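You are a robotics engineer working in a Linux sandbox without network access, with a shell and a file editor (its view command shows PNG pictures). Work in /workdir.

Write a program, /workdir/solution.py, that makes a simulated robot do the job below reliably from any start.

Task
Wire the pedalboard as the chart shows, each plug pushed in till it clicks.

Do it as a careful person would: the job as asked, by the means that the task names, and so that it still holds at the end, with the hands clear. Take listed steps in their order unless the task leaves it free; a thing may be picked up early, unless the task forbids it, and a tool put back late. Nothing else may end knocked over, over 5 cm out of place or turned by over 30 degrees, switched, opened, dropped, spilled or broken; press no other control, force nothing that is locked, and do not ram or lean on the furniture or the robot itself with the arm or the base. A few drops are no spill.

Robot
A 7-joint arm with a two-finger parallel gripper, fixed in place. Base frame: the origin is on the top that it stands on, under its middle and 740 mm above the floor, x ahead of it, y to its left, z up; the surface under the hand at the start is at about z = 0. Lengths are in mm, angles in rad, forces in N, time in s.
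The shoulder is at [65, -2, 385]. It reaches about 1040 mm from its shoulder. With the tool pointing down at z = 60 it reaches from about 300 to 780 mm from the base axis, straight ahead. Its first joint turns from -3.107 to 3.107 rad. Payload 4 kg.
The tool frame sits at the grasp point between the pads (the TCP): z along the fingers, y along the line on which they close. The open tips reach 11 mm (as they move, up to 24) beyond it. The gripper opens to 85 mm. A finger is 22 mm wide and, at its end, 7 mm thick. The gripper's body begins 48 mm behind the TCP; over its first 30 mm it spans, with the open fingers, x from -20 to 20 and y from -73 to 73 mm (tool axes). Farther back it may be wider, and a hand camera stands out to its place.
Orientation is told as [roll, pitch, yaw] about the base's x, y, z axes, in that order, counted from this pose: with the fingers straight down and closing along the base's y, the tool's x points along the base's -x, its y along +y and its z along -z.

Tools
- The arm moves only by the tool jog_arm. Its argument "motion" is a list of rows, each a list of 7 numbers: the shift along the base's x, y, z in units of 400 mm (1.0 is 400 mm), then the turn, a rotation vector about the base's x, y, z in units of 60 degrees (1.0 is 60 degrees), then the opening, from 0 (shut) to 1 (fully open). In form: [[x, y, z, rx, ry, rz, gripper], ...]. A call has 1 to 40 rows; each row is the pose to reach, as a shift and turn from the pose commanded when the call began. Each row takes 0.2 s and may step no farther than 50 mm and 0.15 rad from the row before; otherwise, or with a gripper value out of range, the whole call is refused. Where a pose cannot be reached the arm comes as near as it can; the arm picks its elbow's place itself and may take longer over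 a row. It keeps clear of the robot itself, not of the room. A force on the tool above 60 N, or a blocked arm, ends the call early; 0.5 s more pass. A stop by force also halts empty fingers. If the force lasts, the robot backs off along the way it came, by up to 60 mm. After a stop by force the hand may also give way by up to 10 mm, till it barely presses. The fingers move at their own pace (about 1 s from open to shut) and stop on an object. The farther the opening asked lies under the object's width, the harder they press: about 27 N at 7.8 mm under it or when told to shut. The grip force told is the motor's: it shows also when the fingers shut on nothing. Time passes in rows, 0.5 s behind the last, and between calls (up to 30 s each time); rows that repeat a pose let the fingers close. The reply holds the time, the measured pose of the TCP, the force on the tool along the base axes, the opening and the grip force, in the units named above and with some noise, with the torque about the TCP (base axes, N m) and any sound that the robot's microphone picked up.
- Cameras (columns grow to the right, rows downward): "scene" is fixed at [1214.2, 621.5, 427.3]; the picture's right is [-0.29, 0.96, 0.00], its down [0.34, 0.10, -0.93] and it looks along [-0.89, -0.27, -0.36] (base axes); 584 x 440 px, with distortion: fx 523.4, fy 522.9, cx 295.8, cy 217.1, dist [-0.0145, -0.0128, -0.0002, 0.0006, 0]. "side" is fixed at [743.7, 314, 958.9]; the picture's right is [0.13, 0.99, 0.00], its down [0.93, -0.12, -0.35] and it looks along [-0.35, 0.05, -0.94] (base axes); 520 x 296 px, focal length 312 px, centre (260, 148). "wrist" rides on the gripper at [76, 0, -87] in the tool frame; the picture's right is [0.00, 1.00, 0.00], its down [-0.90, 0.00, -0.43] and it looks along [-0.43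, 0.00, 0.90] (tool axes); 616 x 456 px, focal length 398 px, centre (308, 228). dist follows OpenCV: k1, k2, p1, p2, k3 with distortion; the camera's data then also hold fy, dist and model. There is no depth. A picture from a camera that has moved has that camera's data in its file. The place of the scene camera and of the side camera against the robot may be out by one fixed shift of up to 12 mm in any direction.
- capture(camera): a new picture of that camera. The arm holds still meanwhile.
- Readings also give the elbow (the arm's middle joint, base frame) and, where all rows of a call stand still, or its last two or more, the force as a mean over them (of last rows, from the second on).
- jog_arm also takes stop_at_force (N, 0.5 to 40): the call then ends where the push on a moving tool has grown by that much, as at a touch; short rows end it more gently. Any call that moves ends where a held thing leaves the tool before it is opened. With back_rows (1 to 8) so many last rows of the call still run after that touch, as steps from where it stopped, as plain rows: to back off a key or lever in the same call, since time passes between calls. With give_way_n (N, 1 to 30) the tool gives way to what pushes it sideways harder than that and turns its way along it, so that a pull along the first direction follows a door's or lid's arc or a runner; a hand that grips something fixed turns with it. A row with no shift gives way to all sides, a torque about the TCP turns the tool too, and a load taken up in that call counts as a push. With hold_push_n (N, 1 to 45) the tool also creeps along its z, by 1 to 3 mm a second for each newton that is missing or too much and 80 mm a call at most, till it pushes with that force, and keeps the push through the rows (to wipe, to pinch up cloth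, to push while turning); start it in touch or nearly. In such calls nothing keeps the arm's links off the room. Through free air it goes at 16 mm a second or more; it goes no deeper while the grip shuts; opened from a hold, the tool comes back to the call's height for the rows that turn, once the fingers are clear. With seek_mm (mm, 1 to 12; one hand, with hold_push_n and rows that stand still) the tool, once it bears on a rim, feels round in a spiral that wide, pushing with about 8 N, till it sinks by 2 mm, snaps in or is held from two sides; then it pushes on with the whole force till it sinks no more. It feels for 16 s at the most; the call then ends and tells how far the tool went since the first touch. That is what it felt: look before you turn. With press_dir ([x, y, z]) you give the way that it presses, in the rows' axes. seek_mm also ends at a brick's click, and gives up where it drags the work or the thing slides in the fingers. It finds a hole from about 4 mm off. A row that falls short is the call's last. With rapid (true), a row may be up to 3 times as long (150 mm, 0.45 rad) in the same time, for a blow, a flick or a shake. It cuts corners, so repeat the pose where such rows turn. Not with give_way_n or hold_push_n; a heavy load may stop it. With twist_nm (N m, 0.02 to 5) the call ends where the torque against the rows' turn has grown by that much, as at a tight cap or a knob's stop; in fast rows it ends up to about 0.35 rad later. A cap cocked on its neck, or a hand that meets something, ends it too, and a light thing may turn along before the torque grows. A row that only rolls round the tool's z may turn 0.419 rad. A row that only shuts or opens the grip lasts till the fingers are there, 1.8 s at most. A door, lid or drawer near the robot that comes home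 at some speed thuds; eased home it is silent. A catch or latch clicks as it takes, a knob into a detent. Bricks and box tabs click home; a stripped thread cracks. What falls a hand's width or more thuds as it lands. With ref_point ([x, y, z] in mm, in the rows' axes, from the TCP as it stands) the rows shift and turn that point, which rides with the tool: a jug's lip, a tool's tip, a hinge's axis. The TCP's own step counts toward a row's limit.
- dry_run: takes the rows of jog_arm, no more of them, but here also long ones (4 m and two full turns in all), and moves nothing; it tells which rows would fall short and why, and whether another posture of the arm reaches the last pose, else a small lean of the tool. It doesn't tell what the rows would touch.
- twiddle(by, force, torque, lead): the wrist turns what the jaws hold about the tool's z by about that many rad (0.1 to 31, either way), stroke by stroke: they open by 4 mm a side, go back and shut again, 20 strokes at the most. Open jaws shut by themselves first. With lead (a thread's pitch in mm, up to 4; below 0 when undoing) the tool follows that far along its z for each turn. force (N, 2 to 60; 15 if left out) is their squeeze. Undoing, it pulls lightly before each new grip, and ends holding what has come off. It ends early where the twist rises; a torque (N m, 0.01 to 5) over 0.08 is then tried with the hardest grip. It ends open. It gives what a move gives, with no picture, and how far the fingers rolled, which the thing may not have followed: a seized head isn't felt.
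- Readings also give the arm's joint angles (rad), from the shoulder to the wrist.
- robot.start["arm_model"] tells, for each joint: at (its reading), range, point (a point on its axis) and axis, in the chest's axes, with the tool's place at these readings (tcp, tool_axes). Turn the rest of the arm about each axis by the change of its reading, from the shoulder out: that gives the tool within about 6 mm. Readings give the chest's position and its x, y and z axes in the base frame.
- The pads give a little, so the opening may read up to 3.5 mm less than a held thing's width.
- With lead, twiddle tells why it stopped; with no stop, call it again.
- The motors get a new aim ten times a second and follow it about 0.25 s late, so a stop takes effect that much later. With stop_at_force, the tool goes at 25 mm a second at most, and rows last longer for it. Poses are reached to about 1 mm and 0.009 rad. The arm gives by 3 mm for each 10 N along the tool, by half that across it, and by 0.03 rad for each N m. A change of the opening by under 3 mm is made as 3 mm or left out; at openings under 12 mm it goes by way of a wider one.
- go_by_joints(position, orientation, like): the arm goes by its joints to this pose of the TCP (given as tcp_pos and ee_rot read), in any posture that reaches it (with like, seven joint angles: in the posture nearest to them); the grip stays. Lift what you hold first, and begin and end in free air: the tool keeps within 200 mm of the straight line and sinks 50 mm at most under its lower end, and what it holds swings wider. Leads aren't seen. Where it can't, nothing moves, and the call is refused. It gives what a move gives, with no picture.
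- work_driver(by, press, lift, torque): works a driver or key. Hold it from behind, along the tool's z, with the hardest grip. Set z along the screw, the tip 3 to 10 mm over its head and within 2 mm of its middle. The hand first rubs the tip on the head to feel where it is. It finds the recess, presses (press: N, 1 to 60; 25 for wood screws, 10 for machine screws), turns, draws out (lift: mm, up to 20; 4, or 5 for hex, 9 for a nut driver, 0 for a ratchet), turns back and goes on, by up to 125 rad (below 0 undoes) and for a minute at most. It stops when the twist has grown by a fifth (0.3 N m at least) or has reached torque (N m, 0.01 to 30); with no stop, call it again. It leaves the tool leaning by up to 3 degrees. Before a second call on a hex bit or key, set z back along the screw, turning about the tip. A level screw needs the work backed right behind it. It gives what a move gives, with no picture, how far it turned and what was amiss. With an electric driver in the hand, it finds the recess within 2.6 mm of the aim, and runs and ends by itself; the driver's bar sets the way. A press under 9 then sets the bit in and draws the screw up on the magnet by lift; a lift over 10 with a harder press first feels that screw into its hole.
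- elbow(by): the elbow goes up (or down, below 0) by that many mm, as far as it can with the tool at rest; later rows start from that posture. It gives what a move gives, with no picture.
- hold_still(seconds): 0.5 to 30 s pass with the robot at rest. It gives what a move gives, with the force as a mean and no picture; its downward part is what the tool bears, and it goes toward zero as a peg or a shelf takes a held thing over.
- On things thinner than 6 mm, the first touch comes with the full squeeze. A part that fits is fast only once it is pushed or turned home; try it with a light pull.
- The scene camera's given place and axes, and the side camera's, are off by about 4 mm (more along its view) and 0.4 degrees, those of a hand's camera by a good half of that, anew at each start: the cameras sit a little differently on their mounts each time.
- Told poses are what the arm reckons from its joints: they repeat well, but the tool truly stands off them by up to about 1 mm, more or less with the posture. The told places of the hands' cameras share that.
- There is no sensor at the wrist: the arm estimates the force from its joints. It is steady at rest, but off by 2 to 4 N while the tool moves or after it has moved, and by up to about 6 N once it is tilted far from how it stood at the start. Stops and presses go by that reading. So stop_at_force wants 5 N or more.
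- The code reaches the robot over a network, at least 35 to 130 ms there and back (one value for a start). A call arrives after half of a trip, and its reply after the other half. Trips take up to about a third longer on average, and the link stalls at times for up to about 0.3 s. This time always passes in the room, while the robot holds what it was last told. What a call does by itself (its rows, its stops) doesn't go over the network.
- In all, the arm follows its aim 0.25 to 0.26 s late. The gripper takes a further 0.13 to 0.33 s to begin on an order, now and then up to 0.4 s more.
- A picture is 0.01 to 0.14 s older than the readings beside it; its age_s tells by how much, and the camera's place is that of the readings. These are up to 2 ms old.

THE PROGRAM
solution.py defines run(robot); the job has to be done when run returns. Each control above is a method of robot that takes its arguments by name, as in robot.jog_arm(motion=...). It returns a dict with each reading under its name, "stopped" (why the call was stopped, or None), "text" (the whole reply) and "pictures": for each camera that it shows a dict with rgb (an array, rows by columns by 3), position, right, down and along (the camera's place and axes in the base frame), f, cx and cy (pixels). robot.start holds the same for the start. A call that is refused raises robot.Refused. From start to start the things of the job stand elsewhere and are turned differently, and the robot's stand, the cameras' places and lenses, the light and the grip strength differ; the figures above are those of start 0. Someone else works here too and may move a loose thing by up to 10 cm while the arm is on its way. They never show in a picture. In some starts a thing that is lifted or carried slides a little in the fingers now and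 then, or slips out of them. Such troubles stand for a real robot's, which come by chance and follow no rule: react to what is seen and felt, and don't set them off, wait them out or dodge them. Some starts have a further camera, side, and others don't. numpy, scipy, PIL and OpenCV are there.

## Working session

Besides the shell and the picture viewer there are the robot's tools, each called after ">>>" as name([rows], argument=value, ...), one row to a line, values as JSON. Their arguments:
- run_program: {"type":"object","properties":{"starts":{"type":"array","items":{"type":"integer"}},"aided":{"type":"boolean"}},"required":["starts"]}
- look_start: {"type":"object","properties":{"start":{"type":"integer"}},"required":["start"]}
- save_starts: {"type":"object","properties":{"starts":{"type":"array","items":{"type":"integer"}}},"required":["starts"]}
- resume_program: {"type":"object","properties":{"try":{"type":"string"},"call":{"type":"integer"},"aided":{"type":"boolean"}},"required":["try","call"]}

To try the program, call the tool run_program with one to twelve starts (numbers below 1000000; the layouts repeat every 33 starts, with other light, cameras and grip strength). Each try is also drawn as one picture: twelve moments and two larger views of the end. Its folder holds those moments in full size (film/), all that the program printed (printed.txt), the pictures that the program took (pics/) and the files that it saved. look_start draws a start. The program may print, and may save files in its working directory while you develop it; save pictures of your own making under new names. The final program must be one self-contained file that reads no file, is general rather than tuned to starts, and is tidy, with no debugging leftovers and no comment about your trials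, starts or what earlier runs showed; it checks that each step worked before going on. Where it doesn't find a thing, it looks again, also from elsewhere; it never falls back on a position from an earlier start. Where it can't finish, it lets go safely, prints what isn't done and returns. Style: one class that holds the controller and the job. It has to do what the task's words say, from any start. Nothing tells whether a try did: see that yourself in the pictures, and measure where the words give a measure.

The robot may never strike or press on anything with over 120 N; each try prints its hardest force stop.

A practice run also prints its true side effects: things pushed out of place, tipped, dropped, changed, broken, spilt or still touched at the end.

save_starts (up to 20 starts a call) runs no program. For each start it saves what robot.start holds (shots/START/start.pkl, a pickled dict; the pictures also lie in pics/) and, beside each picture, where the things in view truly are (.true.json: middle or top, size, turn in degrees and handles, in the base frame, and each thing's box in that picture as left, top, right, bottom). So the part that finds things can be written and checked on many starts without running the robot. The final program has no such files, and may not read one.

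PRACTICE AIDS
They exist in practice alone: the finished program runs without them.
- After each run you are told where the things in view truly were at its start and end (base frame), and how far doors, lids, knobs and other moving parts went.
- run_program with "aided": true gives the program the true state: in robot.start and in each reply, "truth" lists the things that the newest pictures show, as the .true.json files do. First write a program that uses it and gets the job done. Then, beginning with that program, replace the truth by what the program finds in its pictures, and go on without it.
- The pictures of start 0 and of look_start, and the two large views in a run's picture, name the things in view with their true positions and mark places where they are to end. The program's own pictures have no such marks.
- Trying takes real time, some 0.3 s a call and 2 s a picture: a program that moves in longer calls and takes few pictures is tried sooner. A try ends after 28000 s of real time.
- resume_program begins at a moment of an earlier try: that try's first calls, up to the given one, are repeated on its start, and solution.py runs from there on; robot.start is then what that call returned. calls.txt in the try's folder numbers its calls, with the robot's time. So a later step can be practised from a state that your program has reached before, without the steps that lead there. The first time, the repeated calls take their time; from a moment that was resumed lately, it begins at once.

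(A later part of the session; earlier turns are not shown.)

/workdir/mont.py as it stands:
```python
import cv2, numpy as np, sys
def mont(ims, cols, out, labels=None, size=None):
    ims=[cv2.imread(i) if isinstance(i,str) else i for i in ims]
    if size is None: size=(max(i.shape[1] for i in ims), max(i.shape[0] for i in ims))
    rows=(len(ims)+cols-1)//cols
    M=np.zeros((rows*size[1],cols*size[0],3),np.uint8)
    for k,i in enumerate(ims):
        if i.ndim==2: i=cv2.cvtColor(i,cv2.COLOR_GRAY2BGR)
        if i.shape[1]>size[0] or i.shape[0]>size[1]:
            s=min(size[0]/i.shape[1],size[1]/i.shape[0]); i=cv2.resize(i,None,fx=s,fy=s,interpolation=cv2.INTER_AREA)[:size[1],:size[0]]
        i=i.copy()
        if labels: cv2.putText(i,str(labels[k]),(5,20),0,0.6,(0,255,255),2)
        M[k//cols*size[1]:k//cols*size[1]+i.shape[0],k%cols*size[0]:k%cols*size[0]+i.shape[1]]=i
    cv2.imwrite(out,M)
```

View /workdir/v/scene0.png

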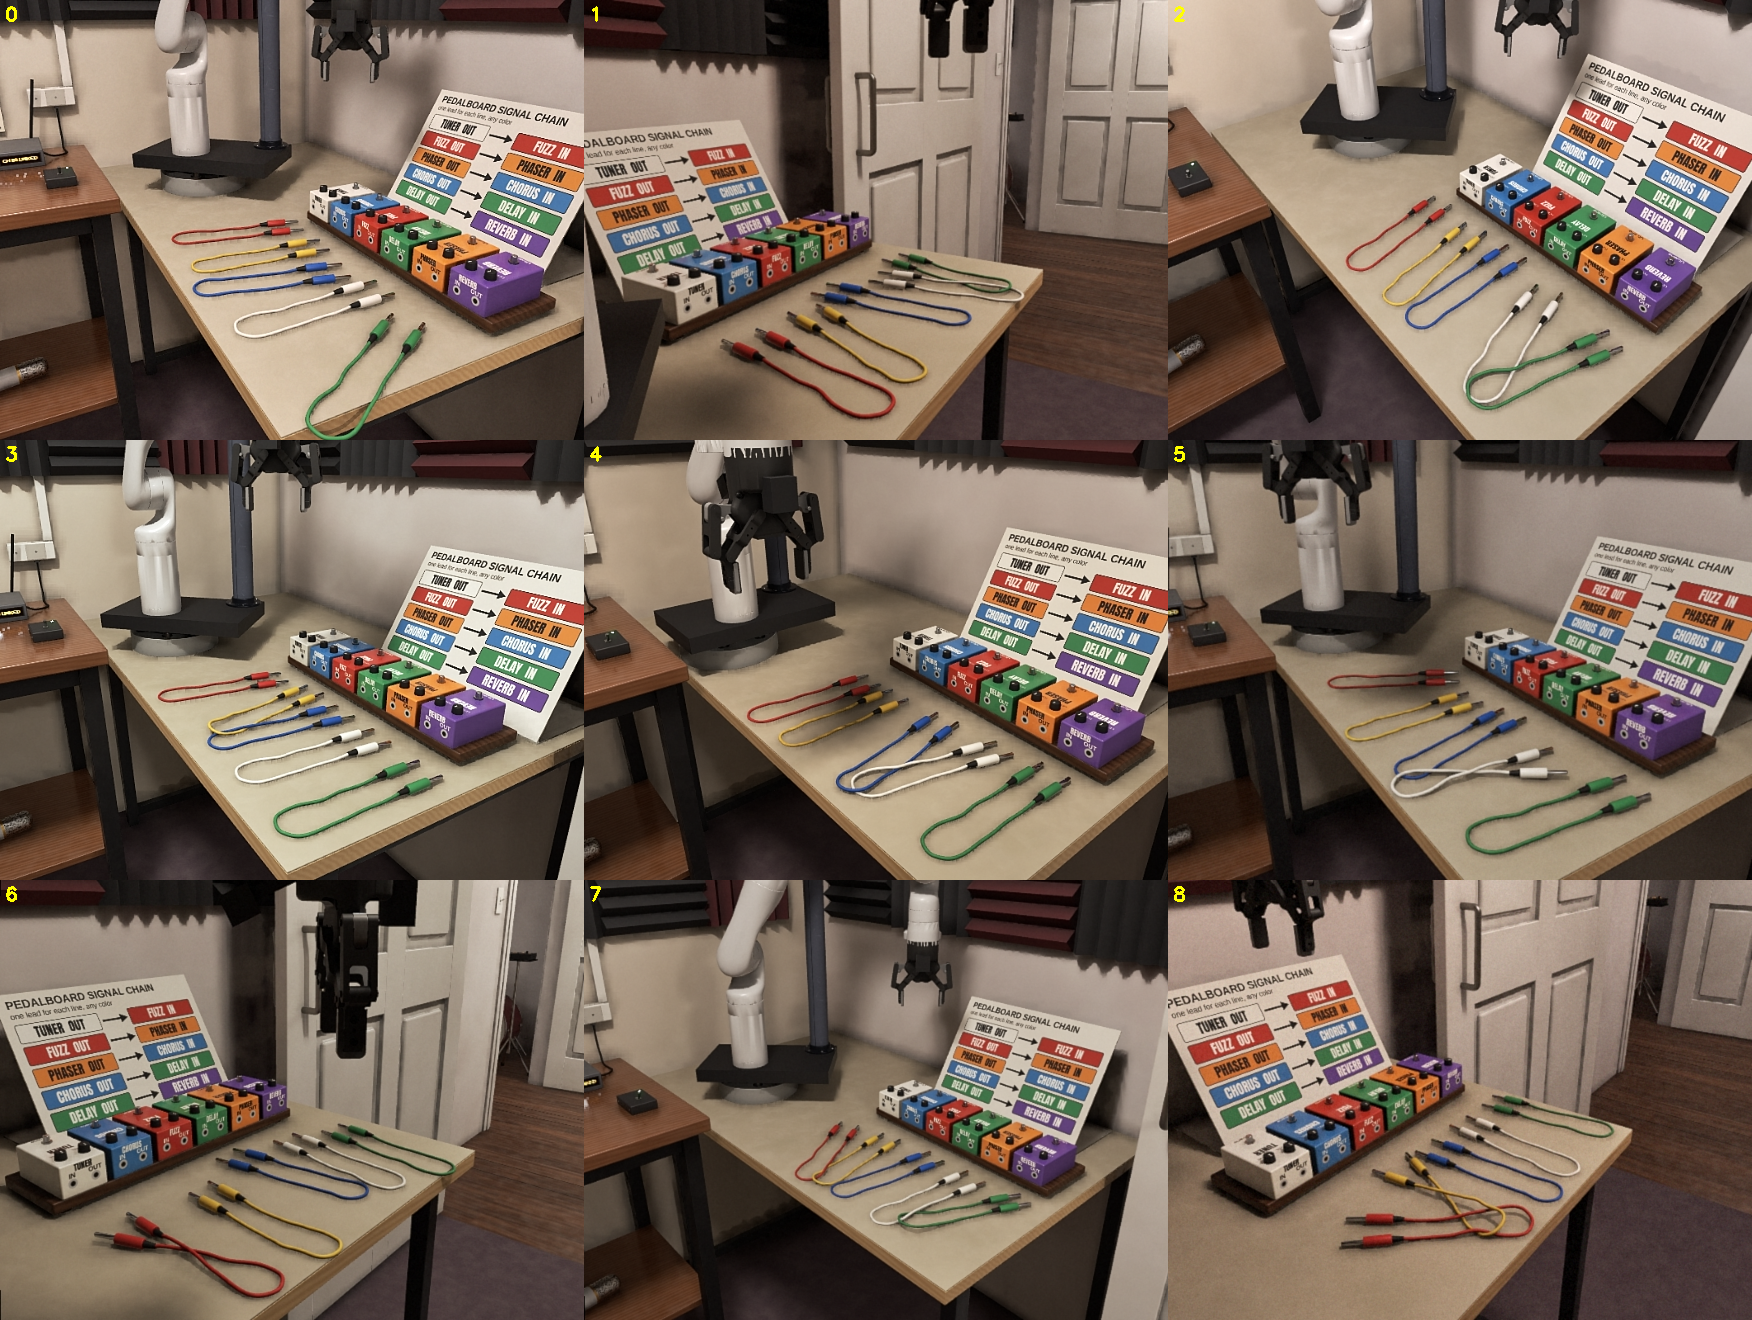

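View /workdir/v/wrist0.png

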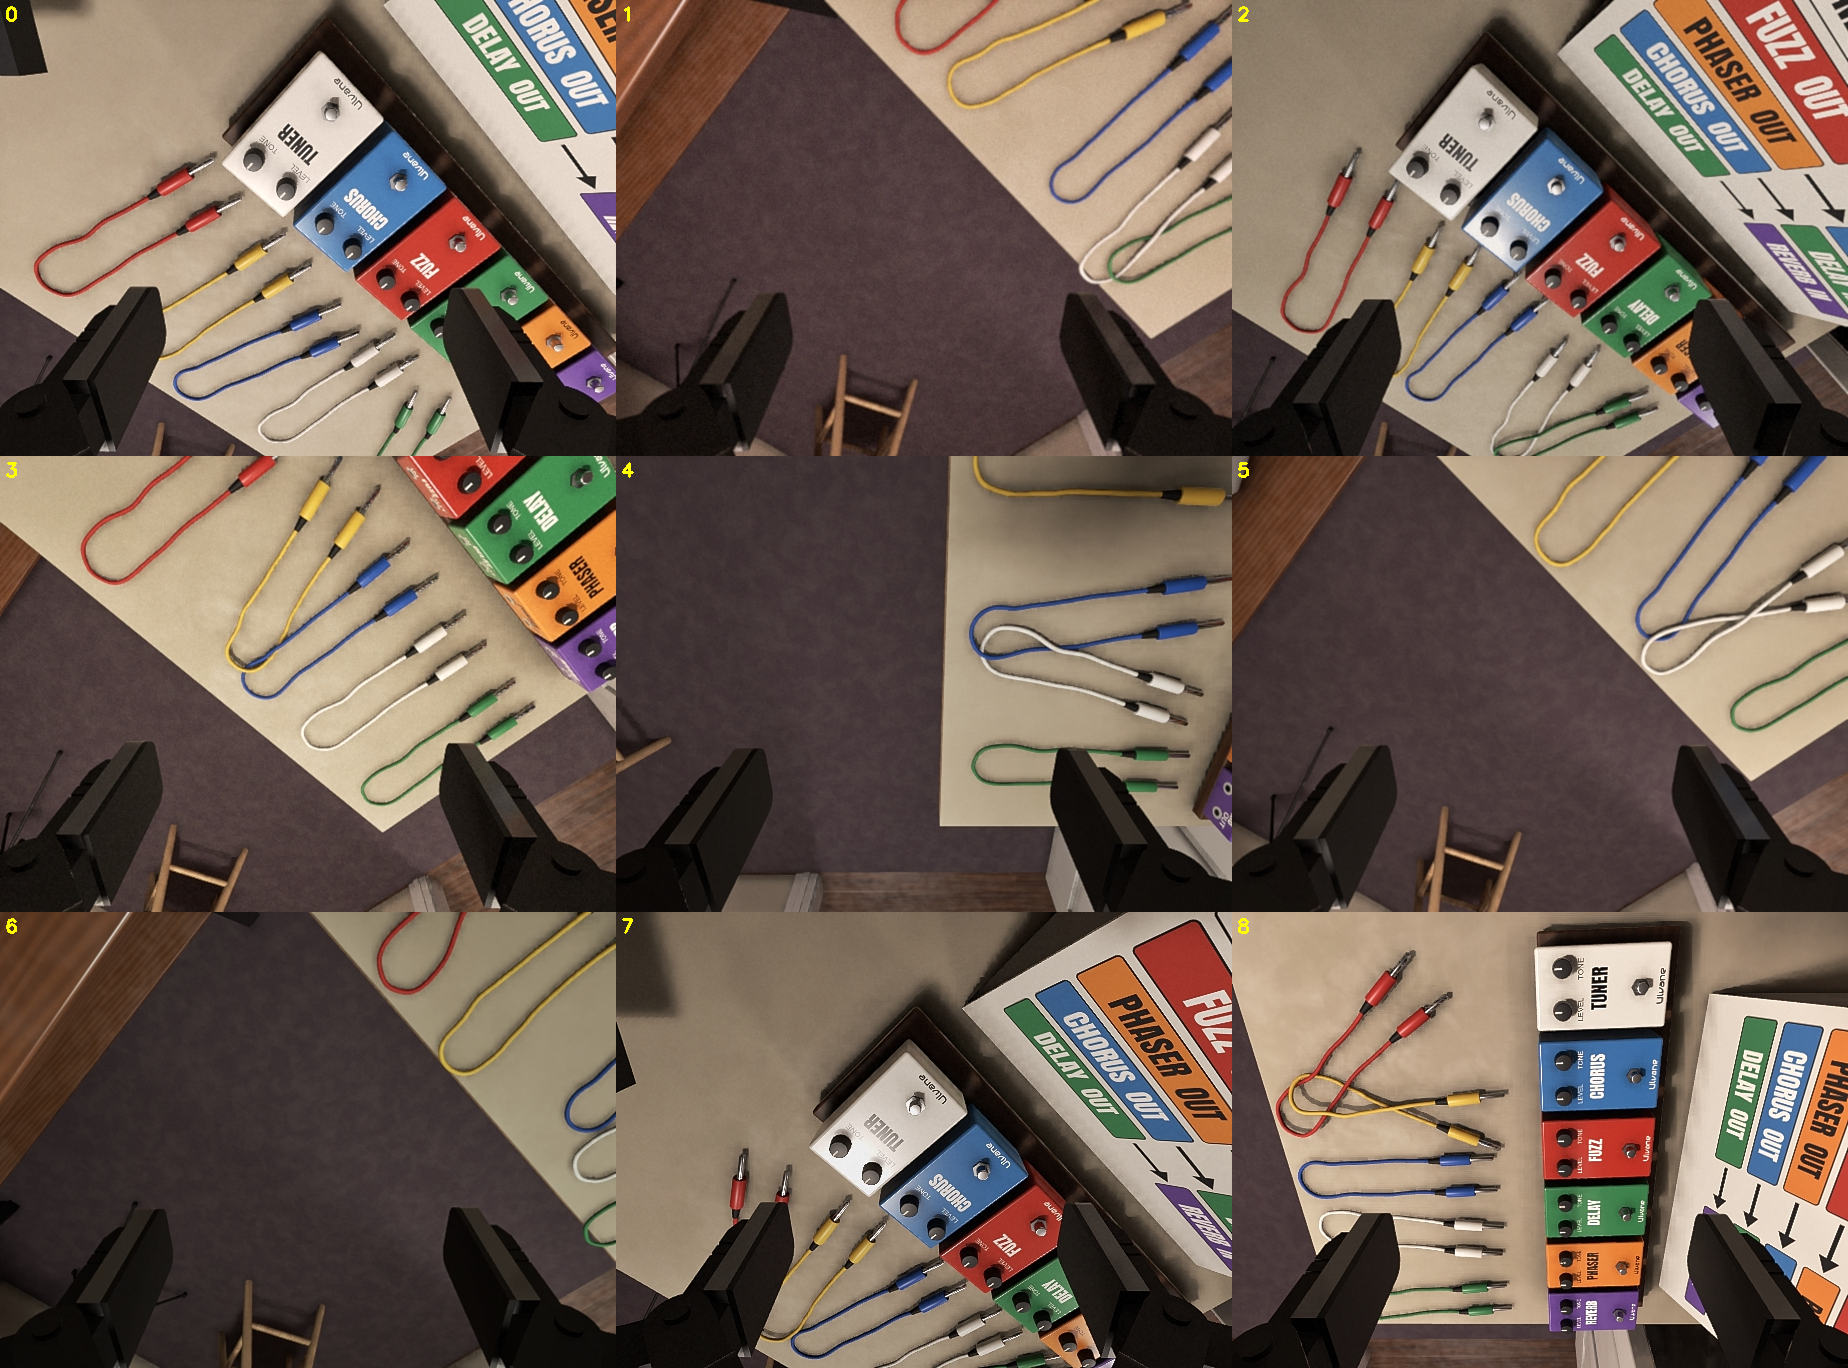

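View /workdir/v/scene1.png

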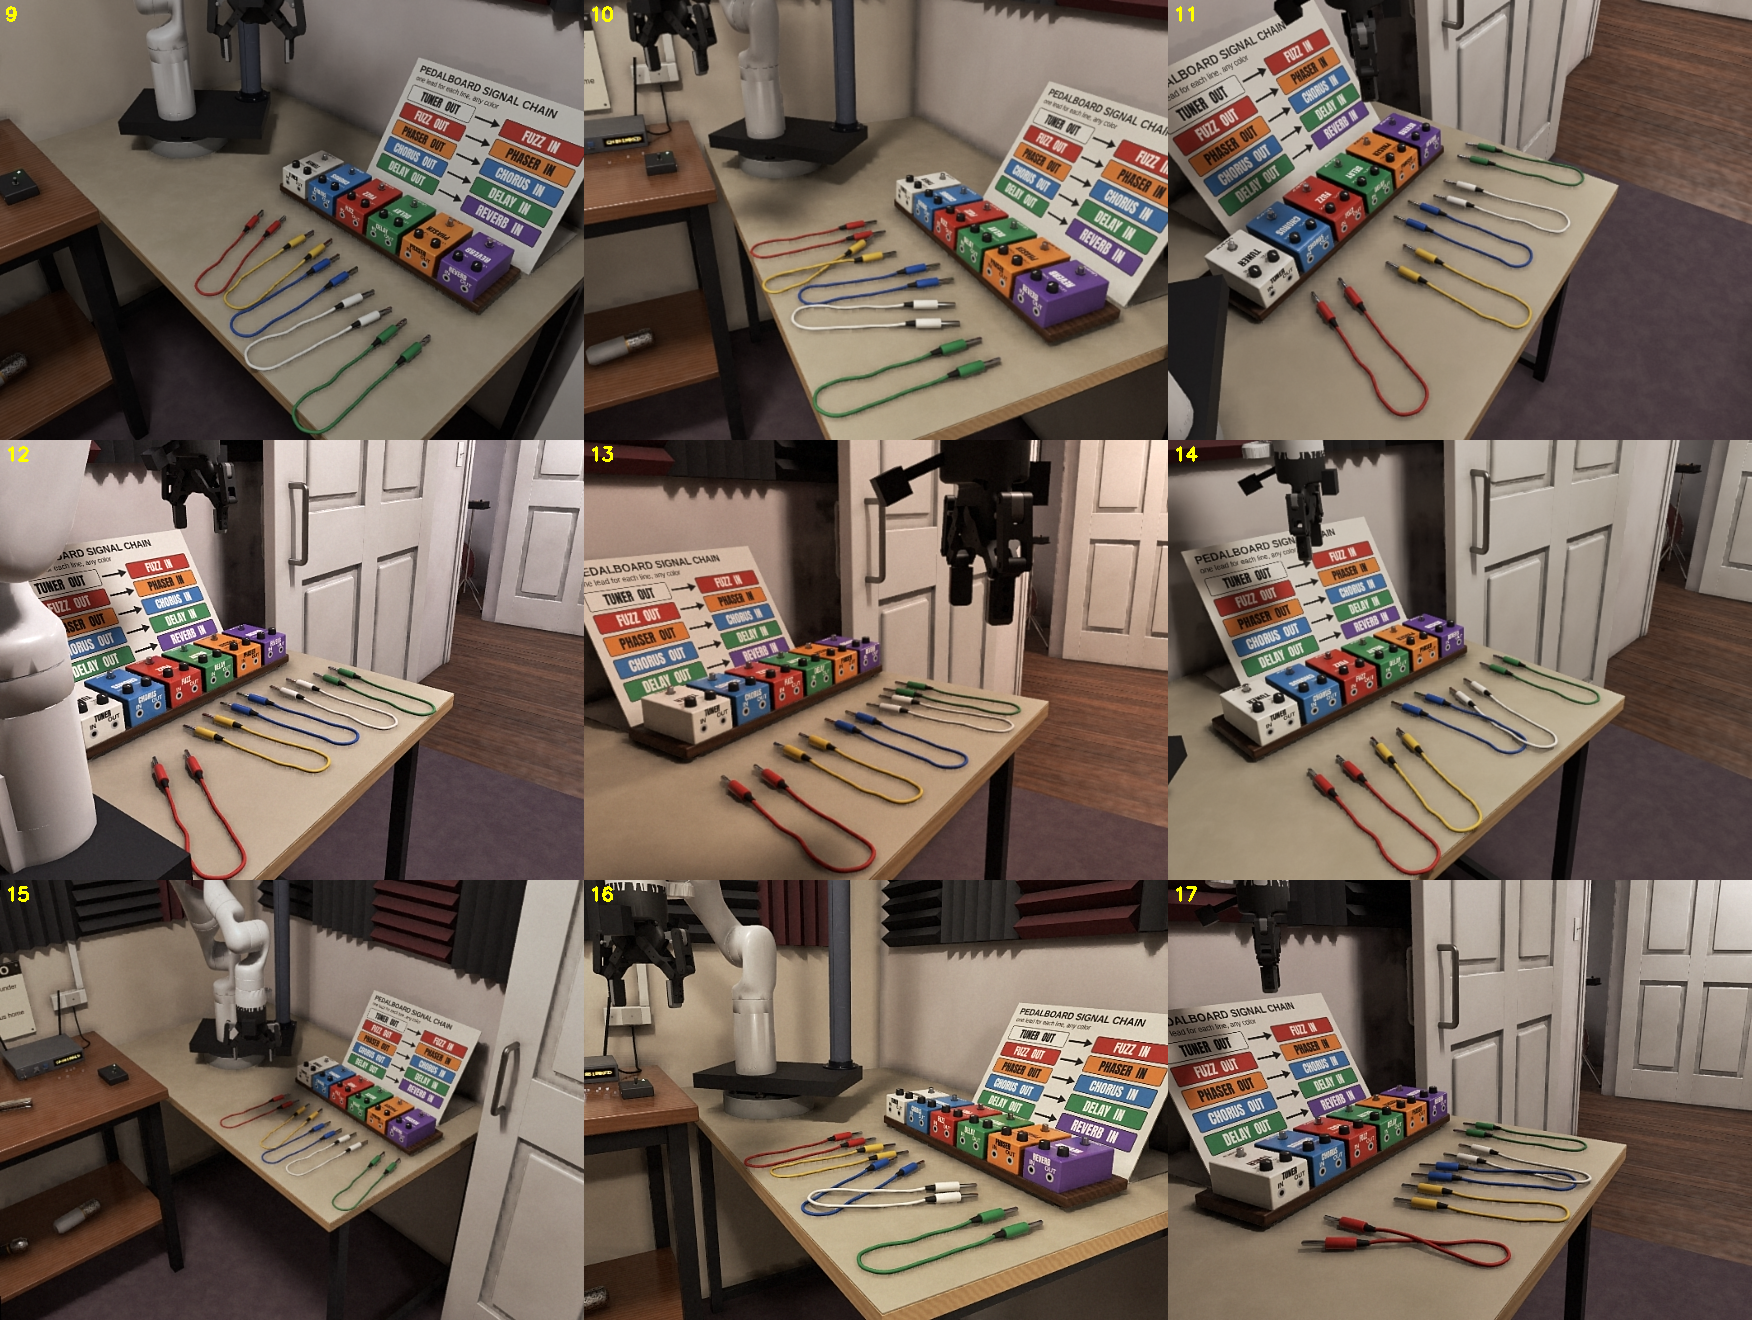

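View /workdir/v/scene2.png

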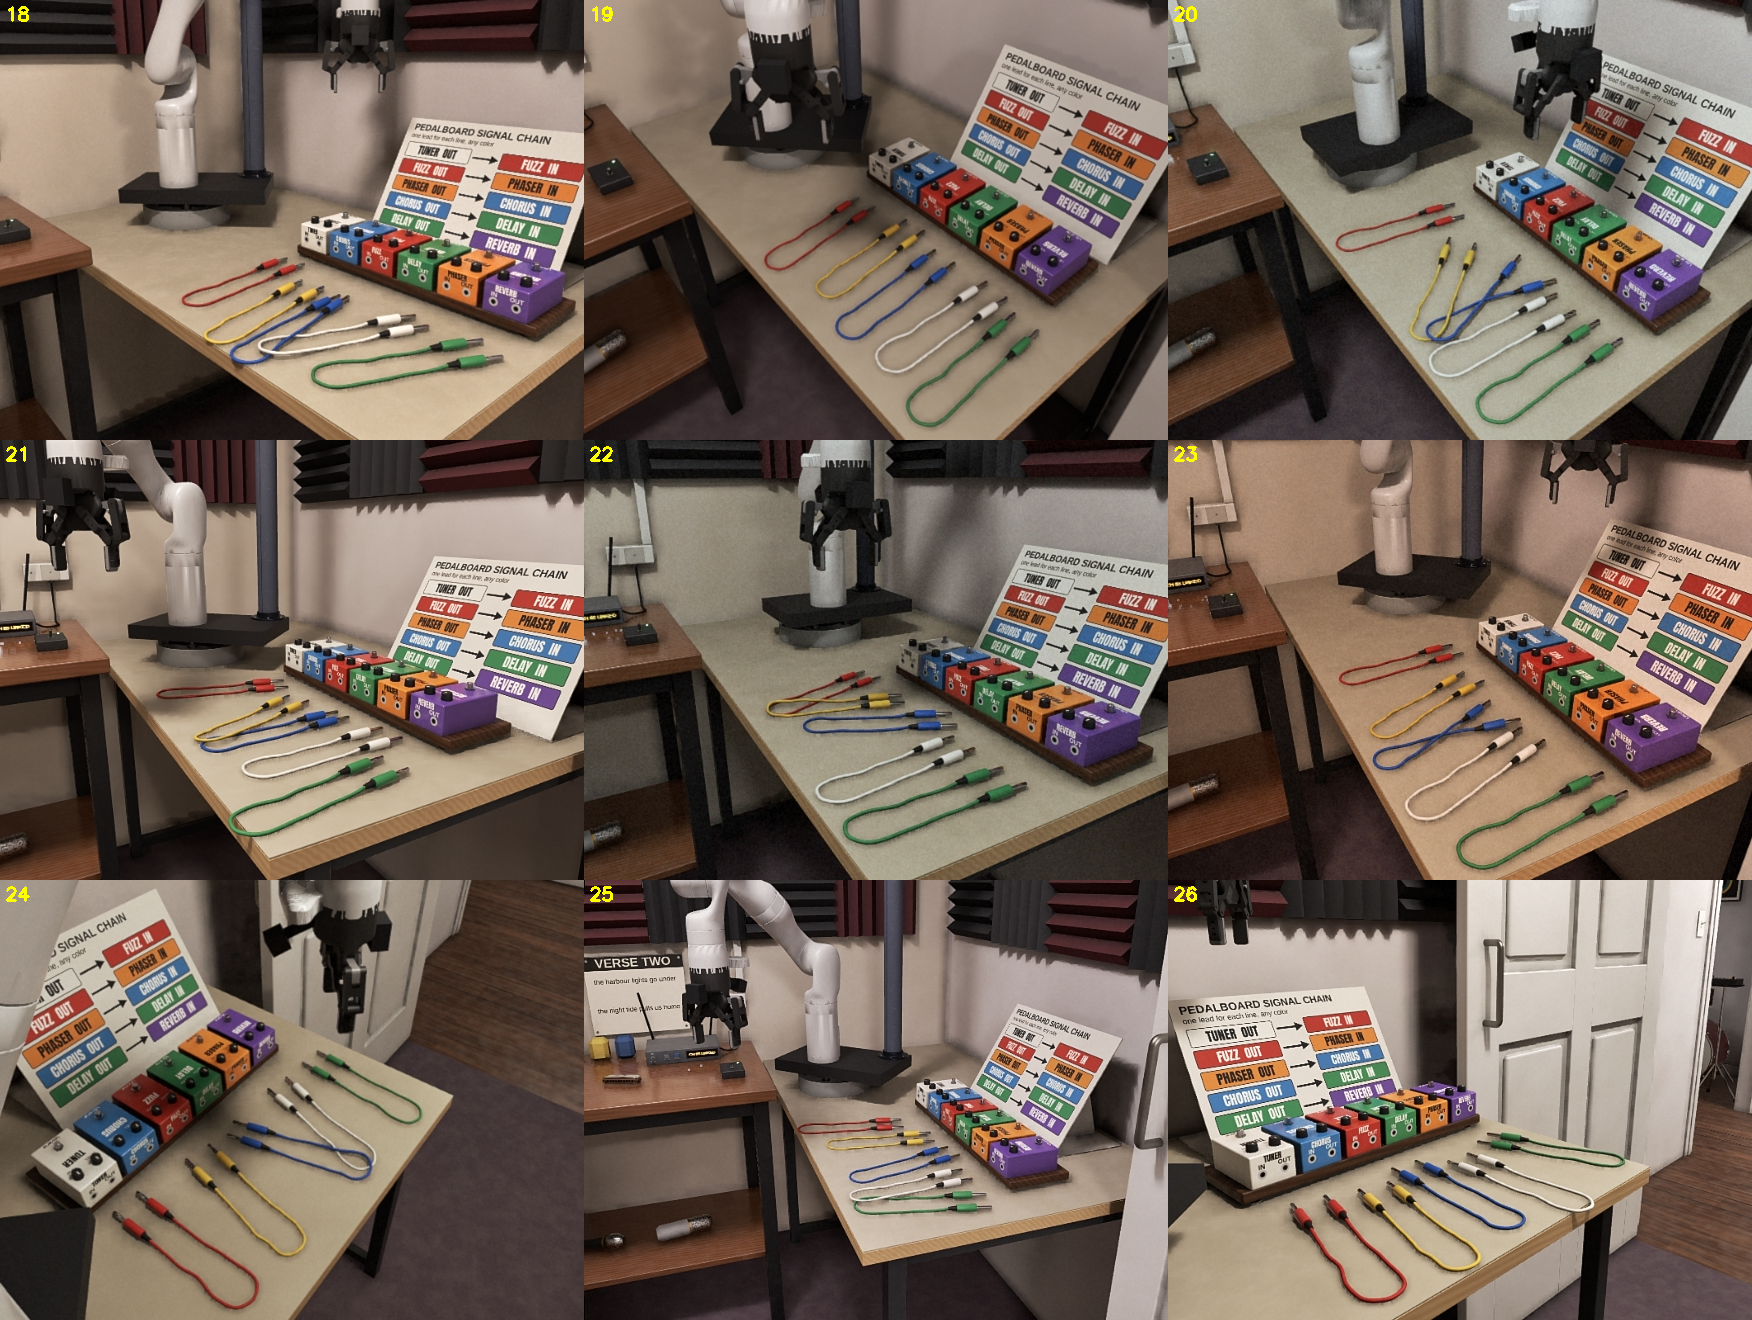

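View /workdir/v/scene3.png

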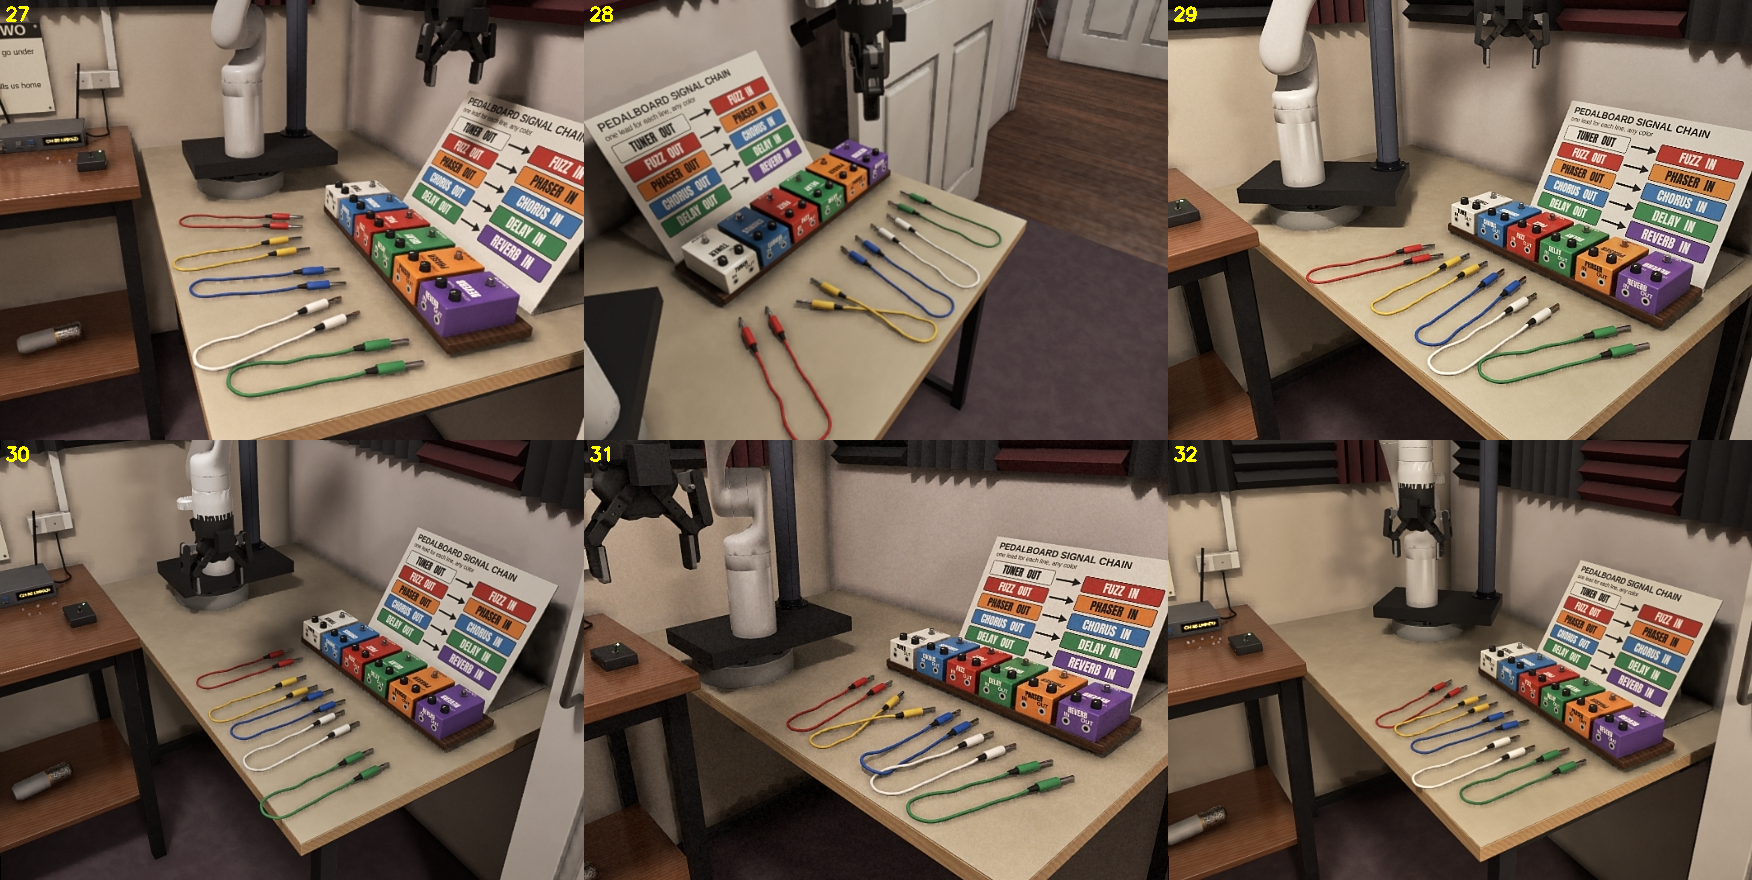

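```bash
cd /workdir; cat > geo.py <<'E'
import json,pickle,numpy as np
def truth(i):
    T={}
    for c in ('scene','wrist','side'):
        for x in json.load(open(f'shots/{i}/pics/000_{c}.true.json'))['things']:
            T[(x['name'],tuple(x['centre']))]=x
    return list(T.values())
if __name__=='__main__':
  for i in range(33):
    s=pickle.load(open(f'shots/{i}/start.pkl','rb'))
    t=truth(i)
    b=[x for x in t if x['name']=='pedalboard']
    o=set(x['name'] for x in t if 'patch' not in x['name'] and x['name']!='pedalboard')
    j=np.array(s['arm_model']['point'][0][:2])
    P=[x for x in t if 'plug' in x['name']]
    r=[np.linalg.norm(np.array(x['centre'][:2])-j) for x in P]
    line=f"{i:2d} j1 {j} rmin {min(r):.0f} rmax {max(r):.0f} {o}"
    if b:
        b=b[0];a=np.radians(b['yaw']);u=np.array([np.cos(a),np.sin(a)]);n=np.array([-u[1],u[0]]);c=np.array(b['centre'][:2])
        line+=f" board {c} {b['yaw']} base in board {((j-c)@u).round()} {((j-c)@n).round()}\n      "
        line+=' '.join(f"({(np.array(x['centre'][:2])-c)@u:.0f},{(np.array(x['centre'][:2])-c)@n:.0f},{(x['yaw']-b['yaw']+90)%180-90:.0f})" for x in P)
    print(line)
E
python3 geo.py
```

```text
 0 j1 [60.  0.] rmin 332 rmax 790 set() board [308. 565.] 46.0 base in board -579.0 -214.0
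      (-257,-134,-16) (-211,-147,-16) (-145,-147,-9) (-97,-155,-9) (-38,-168,-16) (7,-180,-16) (52,-154,-2) (100,-155,-2) (169,-192,29) (210,-168,29)
 1 j1 [60.  0.] rmin 291 rmax 732 set()
 2 j1 [60.  0.] rmin 297 rmax 794 {'wiring chart'}
 3 j1 [60.  0.] rmin 314 rmax 778 set() board [221. 550.] 45.0 base in board -503.0 -275.0
      (-212,-156,-11) (-165,-165,-11) (-107,-144,12) (-61,-137,10) (-8,-148,-4) (41,-148,-8) (100,-151,-5) (148,-155,-5) (218,-158,-1) (267,-159,-1)
 4 j1 [60.  0.] rmin 278 rmax 729 set()
 5 j1 [60.  0.] rmin 326 rmax 819 set()
 6 j1 [60.  0.] rmin 335 rmax 838 set()
 7 j1 [60.  0.] rmin 315 rmax 800 {'wiring chart'}
 8 j1 [60.  0.] rmin 370 rmax 853 set() board [634. 234.] 2.0 base in board -582.0 -214.0
      (-212,-232,42) (-175,-202,34) (-81,-155,5) (-30,-162,-25) (1,-176,1) (49,-175,1) (105,-171,-6) (153,-176,-6) (222,-174,5) (270,-170,5)
 9 j1 [60.  0.] rmin 382 rmax 813 set() board [377. 498.] 46.0 base in board -578.0 -118.0
      (-202,-182,23) (-158,-163,17) (-93,-156,1) (-46,-148,6) (-8,-172,-1) (39,-173,-1) (93,-195,-12) (140,-205,-12) (181,-209,0) (229,-210,0)
10 j1 [60.  0.] rmin 397 rmax 844 {'belt transmitter  switch'}
11 j1 [60.  0.] rmin 270 rmax 769 set() board [284. 422.] 45.0 base in board -457.0 -140.0
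      (-187,-132,-21) (-142,-149,-21) (-60,-196,-1) (-12,-197,-1) (41,-140,3) (89,-137,3) (132,-169,9) (180,-161,9) (266,-141,10) (313,-133,10)
12 j1 [60.  0.] rmin 242 rmax 690 set() board [471. 289.] 0.0 base in board -411.0 -289.0
      (-195,-180,-28) (-152,-203,-28) (-79,-146,5) (-31,-142,5) (20,-135,4) (67,-131,4) (124,-161,-3) (172,-163,-3) (226,-191,-7) (273,-197,-7)
13 j1 [60.  0.] rmin 310 rmax 788 set()
14 j1 [60.  0.] rmin 324 rmax 823 set() board [314. 511.] 45.0 base in board -541.0 -182.0
      (-217,-192,-7) (-170,-198,-7) (-107,-199,-15) (-61,-212,-15) (7,-140,8) (59,-148,9) (100,-185,-15) (148,-182,-12) (233,-163,2) (281,-161,2)
15 j1 [60.  0.] rmin 299 rmax 762 set() board [324. 457.] 43.0 base in board -505.0 -154.0
      (-206,-167,-3) (-159,-169,-3) (-108,-157,16) (-61,-144,16) (-3,-171,1) (45,-170,1) (85,-151,-1) (133,-152,-1) (211,-152,14) (257,-140,14)
16 j1 [60.  0.] rmin 296 rmax 760 set()
17 j1 [60.  0.] rmin 311 rmax 805 {'wiring chart'}
18 j1 [60.  0.] rmin 380 rmax 850 {'wiring chart'}
19 j1 [60.  0.] rmin 262 rmax 733 set()
20 j1 [60.  0.] rmin 202 rmax 670 set() board [503. 186.] -2.0 base in board -436.0 -201.0
      (-236,-175,-8) (-188,-182,-8) (-108,-235,45) (-67,-205,41) (-0,-162,25) (63,-155,-13) (97,-177,-2) (145,-178,-2) (185,-160,2) (233,-158,2)
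21 j1 [60.  0.] rmin 276 rmax 740 set()
22 j1 [60.  0.] rmin 286 rmax 774 set() board [617.  93.] 1.0 base in board -559.0 -83.0
      (-284,-163,15) (-239,-150,13) (-155,-163,-19) (-121,-179,-19) (-43,-130,-27) (-1,-152,-27) (52,-188,4) (100,-184,4) (161,-187,-2) (209,-188,-2)
23 j1 [60.  0.] rmin 286 rmax 825 {'wiring chart'}
24 j1 [60.  0.] rmin 258 rmax 753 set() board [213. 486.] 45.0 base in board -452.0 -235.0
      (-214,-136,-1) (-166,-136,-1) (-76,-153,-11) (-30,-161,-11) (24,-173,13) (57,-160,16) (142,-159,-12) (186,-168,-17) (250,-170,-4) (298,-173,-4)
25 j1 [60.  0.] rmin 301 rmax 756 set()
26 j1 [60.  0.] rmin 305 rmax 739 {'wiring chart'}
27 j1 [60.  0.] rmin 190 rmax 693 {'wiring chart'}
28 j1 [60.  0.] rmin 253 rmax 740 set() board [343. 468.] 43.0 base in board -526.0 -149.0
      (-274,-148,-24) (-230,-167,-24) (-156,-202,29) (-115,-188,1) (-19,-176,-8) (20,-179,-10) (71,-181,-10) (118,-190,-10) (165,-165,0) (214,-165,0)
29 j1 [60.  0.] rmin 302 rmax 772 set() board [233. 556.] 46.0 base in board -520.0 -262.0
      (-231,-176,-18) (-186,-191,-18) (-136,-155,3) (-87,-152,3) (-39,-150,10) (8,-142,10) (54,-174,2) (102,-174,2) (201,-139,-25) (245,-158,-25)
30 j1 [60.  0.] rmin 357 rmax 821 set() board [649. 144.] 1.0 base in board -591.0 -134.0
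      (-235,-149,-3) (-187,-151,-3) (-113,-188,-1) (-65,-188,-1) (-34,-168,-1) (14,-169,-1) (48,-194,3) (96,-191,3) (177,-221,1) (225,-221,1)
31 j1 [60.  0.] rmin 232 rmax 665 set()
32 j1 [60.  0.] rmin 371 rmax 780 set() board [447. 437.] 43.0 base in board -581.0 -56.0
      (-234,-186,20) (-189,-170,20) (-132,-159,6) (-89,-157,4) (-38,-152,2) (9,-147,-5) (57,-202,3) (105,-200,3) (146,-147,1) (194,-147,1)
```

```bash
cd /workdir; cat > base.py <<'E'
import numpy as np, cv2, pickle, time
from scipy.spatial.transform import Rotation as Rot
R0=np.diag([-1.,1.,-1.])
def Rz(a): return Rot.from_rotvec([0,0,a]).as_matrix()
class Ctl:
    def __init__(s,robot):
        s.r=robot; s.last=robot.start; s.g=s.last['grip_width']/85.; s.g=min(1,s.g); s.n=0
    def pose(s):
        return np.array(s.last['tcp_pos'],float), Rot.from_euler('xyz',s.last['ee_rot']).as_matrix()@R0
    def jog(s,rows,**k):
        t=time.time()
        s.last=s.r.jog_arm(motion=[[float(v) for v in r] for r in rows],**k)
        l=s.last
        print('jog',len(rows),k,'t',l['time_s'],l['tcp_pos'],l['ee_rot'],'F',l['contact_force'],'T',l['ft_torque'],'w',l['grip_width'],l['grip_force'],'stop',l['stopped'],list(l.get('pictures',{})),'real %.1f'%(time.time()-t))
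        return l
    def move(s,p,R=None,g=None,step=40,astep=0.12,**k):
        p0,Ra=s.pose()
        if R is None: R=Ra
        if g is not None: s.g=g
        d=np.array(p)-p0; w=Rot.from_matrix(R@Ra.T).as_rotvec()
        n=int(max(1,np.ceil(np.linalg.norm(d)/step),np.ceil(np.linalg.norm(w)/astep)))
        return s.jog([[*(d*i/n/400),*(w*i/n/np.radians(60)),s.g] for i in range(1,n+1)],**k)
    def spin(s,a):
        while abs(a)>1e-6:
            b=np.clip(a,-2.4,2.4); a-=b
            n=int(np.ceil(abs(b)/0.14))
            s.jog([[0,0,0,0,0,b*i/n/np.radians(60),s.g] for i in range(1,n+1)])
    def grip(s,g):
        s.g=g
        return s.jog([[0,0,0,0,0,0,g]])
    def cap(s,c='wrist'):
        t=time.time()
        r=s.r.capture(camera=c); print('cap',c,'real %.1f'%(time.time()-t))
        s.n+=1
        pickle.dump(r,open(f'cap{s.n:03d}.pkl','wb'))
        return r
E
cat base.py > solution.py; cat >> solution.py <<'E'
def run(robot):
    c=Ctl(robot)
    b=[x for x in robot.start['truth'] if x['name']=='pedalboard'][0] if isinstance(robot.start['truth'],list) else None
    print(robot.start['truth'])
    a=np.radians(b['yaw']);u=np.array([np.cos(a),np.sin(a),0]);n=np.array([-u[1],u[0],0]);o=np.array([*b['centre'][:2],0]);z=np.array([0,0,1.])
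    c.move(o-200*n+300*z-60*u)
    print(c.last['text'])
    c.spin(a+np.pi/2-2*np.pi)
    print(c.last['text'])
    R=Rz(a+np.pi/2)@R0
    print(c.cap()['text'])
    c.move(o-200*n+200*z-60*u,R); c.cap()
    for uu in (-160,0,120):
        c.move(o-200*n+110*z+uu*u,R); c.cap()
    Rt=Rot.from_rotvec(u*0.5).as_matrix()@R
    c.move(o-200*n+110*z,Rt); c.cap()
    c.move(o-130*n+60*z,R,g=0.17); c.cap()
    c.move(o-130*n+60*z-22*u,R); c.cap()
    print(c.last['text'])
    c.cap('scene')
E
```

```text
(no output)
```

>>> run_program(starts=[0], aided=true)

```text
start 0: the program ran to its end; ended at 21 s after 19 calls; force stops 0; side effects: none; picture: runs/003_start0/film.png
truly, at the start (base frame, mm): red patch lead middle [316.0, 180.0, 3.0]; red patch plug middle [226.0, 287.0, 7.0], turned 30.0 degrees; red patch plug middle [267.0, 311.0, 7.0], turned 30.0 degrees; yellow patch lead middle [412.0, 267.0, 3.0]; yellow patch plug middle [313.0, 359.0, 7.0], turned 37.0 degrees; yellow patch plug middle [352.0, 387.0, 7.0], turned 37.0 degrees; blue patch lead middle [490.0, 317.0, 3.0]; blue patch plug middle [402.0, 421.0, 7.0], turned 30.0 degrees; blue patch plug middle [443.0, 445.0, 7.0], turned 30.0 degrees; white patch lead middle [567.0, 416.0, 3.0]; white patch plug middle [455.0, 495.0, 7.0], turned 44.0 degrees; white patch plug middle [489.0, 529.0, 7.0], turned 44.0 degrees; green patch lead middle [700.0, 541.0, 2.0]; green patch plug middle [563.0, 553.0, 7.0], turned 75.0 degrees; green patch plug middle [575.0, 599.0, 7.0], turned 75.0 degrees; pedalboard middle [308.0, 565.0, 43.0], turned 46.0 degrees
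truly, at the end (base frame, mm): red patch lead middle [316.0, 180.0, 3.0]; red patch plug middle [226.0, 287.0, 7.0], turned 30.0 degrees; red patch plug middle [267.0, 311.0, 7.0], turned 30.0 degrees; yellow patch lead middle [412.0, 267.0, 3.0]; yellow patch plug middle [313.0, 359.0, 7.0], turned 37.0 degrees; yellow patch plug middle [352.0, 387.0, 7.0], turned 37.0 degrees; blue patch lead middle [490.0, 317.0, 3.0]; blue patch plug middle [402.0, 421.0, 7.0], turned 30.0 degrees; blue patch plug middle [443.0, 445.0, 7.0], turned 30.0 degrees; white patch lead middle [567.0, 416.0, 3.0]; white patch plug middle [455.0, 495.0, 7.0], turned 44.0 degrees; white patch plug middle [489.0, 529.0, 7.0], turned 44.0 degrees; green patch lead middle [700.0, 541.0, 2.0]; green patch plug middle [563.0, 553.0, 7.0], turned 75.0 degrees; green patch plug middle [575.0, 599.0, 7.0], turned 75.0 degrees; pedalboard middle [308.0, 565.0, 43.0], turned 46.0 degrees
 0.0
joint angles: [0.782, 0.585, -0.08, 1.401, 0.049, 1.157, 2.272]
elbow: [228.1, 160.1, 736.0]
joints allow a turn about the tool's z of: [6.109, -1.571]
chest position: [-0.1, 0.0, 384.8]
chest axes: [[1.0, 0.0, 0.0], [0.0, 1.0, 0.0], [0.0, 0.0, 1.0]]
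jog 18 {} t 7.7 [410.8, 382.6, 300.3] [0.0, 0.002, -2.398] F [-0.3, -0.9, 0.1] T [0.05, 0.06, -0.13] w 85.1 0.1 stop None [] real 6.4
jog 11 {} t 10.4 [409.6, 383.4, 299.5] [-0.003, -0.002, 2.375] F [-0.2, -1.1, -0.9] T [0.17, 0.04, -0.02] w 85.1 0.1 stop None [] real 3.8
time_s: 10.4
tcp_pos: [409.6, 383.4, 299.5]
ee_rot: [-0.003, -0.002, 2.375]
contact_force: [-0.2, -1.1, -0.9]
ft_torque: [0.17, 0.04, -0.02]
grip_width: 85.1
grip_force: 0.1
joint angles: [1.323, 0.695, 0.885, 1.433, -0.548, 1.267, -1.157]
elbow: [135.2, 263.1, 705.1]
joints allow a turn about the tool's z of: [2.269, -5.411]
chest position: [-0.1, 0.0, 384.8]
chest axes: [[1.0, 0.0, 0.0], [0.0, 1.0, 0.0], [0.0, 0.0, 1.0]]
cap wrist real 0.7
taken
jog 3 {} t 11.7 [411.0, 382.6, 200.7] [0.003, 0.002, 2.377] F [-0.3, 1.1, -0.5] T [-0.15, 0.11, -0.08] w 85.1 0.0 stop None [] real 1.8
cap wrist real 0.6
jog 4 {} t 13.1 [340.2, 310.1, 109.9] [0.0, 0.005, 2.368] F [0.3, 0.9, -1.7] T [-0.19, 0.27, -0.12] w 85.1 0.1 stop None [] real 2.0
cap wrist real 1.1
jog 5 {} t 14.8 [451.8, 426.7, 109.6] [0.002, -0.007, 2.377] F [-0.2, -0.1, -1.1] T [-0.12, 0.09, -0.15] w 85.1 0.0 stop None [] real 2.0
cap wrist real 0.6
jog 3 {} t 16.3 [535.9, 512.6, 110.1] [0.002, 0.0, 2.377] F [-0.2, 0.9, -1.0] T [-0.16, 0.0, 0.0] w 85.1 0.2 stop None [] real 2.0
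cap wrist real 0.7
jog 5 {} t 18.1 [452.1, 426.2, 110.4] [-0.002, -0.494, 2.368] F [-0.2, -1.8, -0.9] T [0.09, 0.16, -0.26] w 85.1 0.2 stop None [] real 1.7
cap wrist real 0.7
jog 5 {} t 19.8 [401.2, 474.3, 59.5] [0.002, -0.002, 2.372] F [-1.1, 0.0, -0.2] T [0.01, -0.06, 0.01] w 14.8 0.1 stop None [] real 1.6
cap wrist real 0.6
jog 1 {} t 20.6 [385.9, 458.7, 60.0] [0.0, -0.004, 2.373] F [-1.1, 0.8, -0.2] T [-0.25, 0.03, -0.13] w 14.8 0.0 stop None [] real 1.1
cap wrist real 0.6
time_s: 20.6
tcp_pos: [385.9, 458.7, 60.0]
ee_rot: [0.0, -0.004, 2.373]
contact_force: [-1.1, 0.8, -0.2]
ft_torque: [-0.25, 0.03, -0.13]
grip_width: 14.8
grip_force: 0.0
joint angles: [1.318, 1.11, 0.696, 1.436, -0.827, 0.902, -1.138]
elbow: [162.0, 365.0, 568.1]
joints allow a turn about the tool's z of: [2.094, -5.411]
chest position: [-0.1, 0.0, 384.8]
chest axes: [[1.0, 0.0, 0.0], [0.0, 1.0, 0.0], [0.0, 0.0, 1.0]]
cap scene real 0.7
```

```bash
cd /workdir; ls -R runs | head -70; cut -c1-400 runs/003_start0/printed.txt | head -20; cat runs/003_start0/calls.txt | head; python3 -c "
from mont import *
import glob
f=sorted(glob.glob('runs/003_start0/pics/*wrist.png'))
mont(f,3,'v/a.png',[x[-13:] for x in f])"
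```

```text
runs:
003_start0

runs/003_start0:
calls.txt
cap001.pkl
cap002.pkl
cap003.pkl
cap004.pkl
cap005.pkl
cap006.pkl
cap007.pkl
cap008.pkl
cap009.pkl
film
film.png
pics
printed.txt
solution.py

runs/003_start0/film:
00_0s.png
01_0s.png
02_8s.png
03_8s.png
04_13s.png
05_13s.png
06_18s.png
07_18s.png
08_21s.png
09_21s.png
10_21s.png
11_21s.png

runs/003_start0/pics:
000_scene.json
000_scene.png
000_side.json
000_side.png
000_wrist.json
000_wrist.png
005_wrist.json
005_wrist.png
007_wrist.json
007_wrist.png
010_wrist.json
010_wrist.png
012_wrist.json
012_wrist.png
014_wrist.json
014_wrist.png
016_wrist.json
016_wrist.png
019_wrist.json
019_wrist.png
021_wrist.json
021_wrist.png
022_scene.json
022_scene.png
[{'name': 'red patch lead', 'centre': [316.0, 180.0, 3.0], 'corners': [[246.0, 252.0, 7.0], [334.0, 104.0, 2.0], [373.0, 128.0, 2.0], [288.0, 276.0, 7.0]], 'top_z': 7.0}, {'name': 'red patch plug', 'centre': [226.0, 287.0, 7.0], 'size': [14.0, 14.0, 84.0], 'yaw': 30.0, 'tilt': 90, 'foot_top_z': [0.0, 15.0]}, {'name': 'red patch plug', 'centre': [267.0, 311.0, 7.0], 'size': [14.0, 14.0, 84.0], 'yaw
jog 7 {} t 2.7 [409.2, 383.8, 300.1] [0.0, 0.0, 0.0] F [-0.5, 0.0, -0.6] T [0.0, 0.07, 0.0] w 85.1 0.0 stop None [] real 4.2
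time_s: 2.7
tcp_pos: [409.2, 383.8, 300.1]
ee_rot: [0.0, 0.0, 0.0]
contact_force: [-0.5, 0.0, -0.6]
ft_torque: [0.0, 0.07, 0.0]
grip_width: 85.1
grip_force: 0.0
joint angles: [0.782, 0.585, -0.08, 1.401, 0.049, 1.157, 2.272]
elbow: [228.1, 160.1, 736.0]
joints allow a turn about the tool's z of: [6.109, -1.571]
chest position: [-0.1, 0.0, 384.8]
chest axes: [[1.0, 0.0, 0.0], [0.0, 1.0, 0.0], [0.0, 0.0, 1.0]]
jog 18 {} t 7.7 [410.8, 382.6, 300.3] [0.0, 0.002, -2.398] F [-0.3, -0.9, 0.1] T [0.05, 0.06, -0.13] w 85.1 0.1 stop None [] real 6.4
jog 11 {} t 10.4 [409.6, 383.4, 299.5] [-0.003, -0.002, 2.375] F [-0.2, -1.1, -0.9] T [0.17, 0.04, -0.02] w 85.1 0.1 stop None [] real 3.8
time_s: 10.4
tcp_pos: [409.6, 383.4, 299.5]
ee_rot: [-0.003, -0.002, 2.375]
contact_force: [-0.2, -1.1, -0.9]
1 2.7 s jog_arm
2 7.7 s jog_arm
3 10.4 s jog_arm
4 10.5 s capture
5 11.7 s jog_arm
6 11.8 s capture
7 13.1 s jog_arm
8 13.2 s capture
9 14.8 s jog_arm
10 14.9 s capture
```

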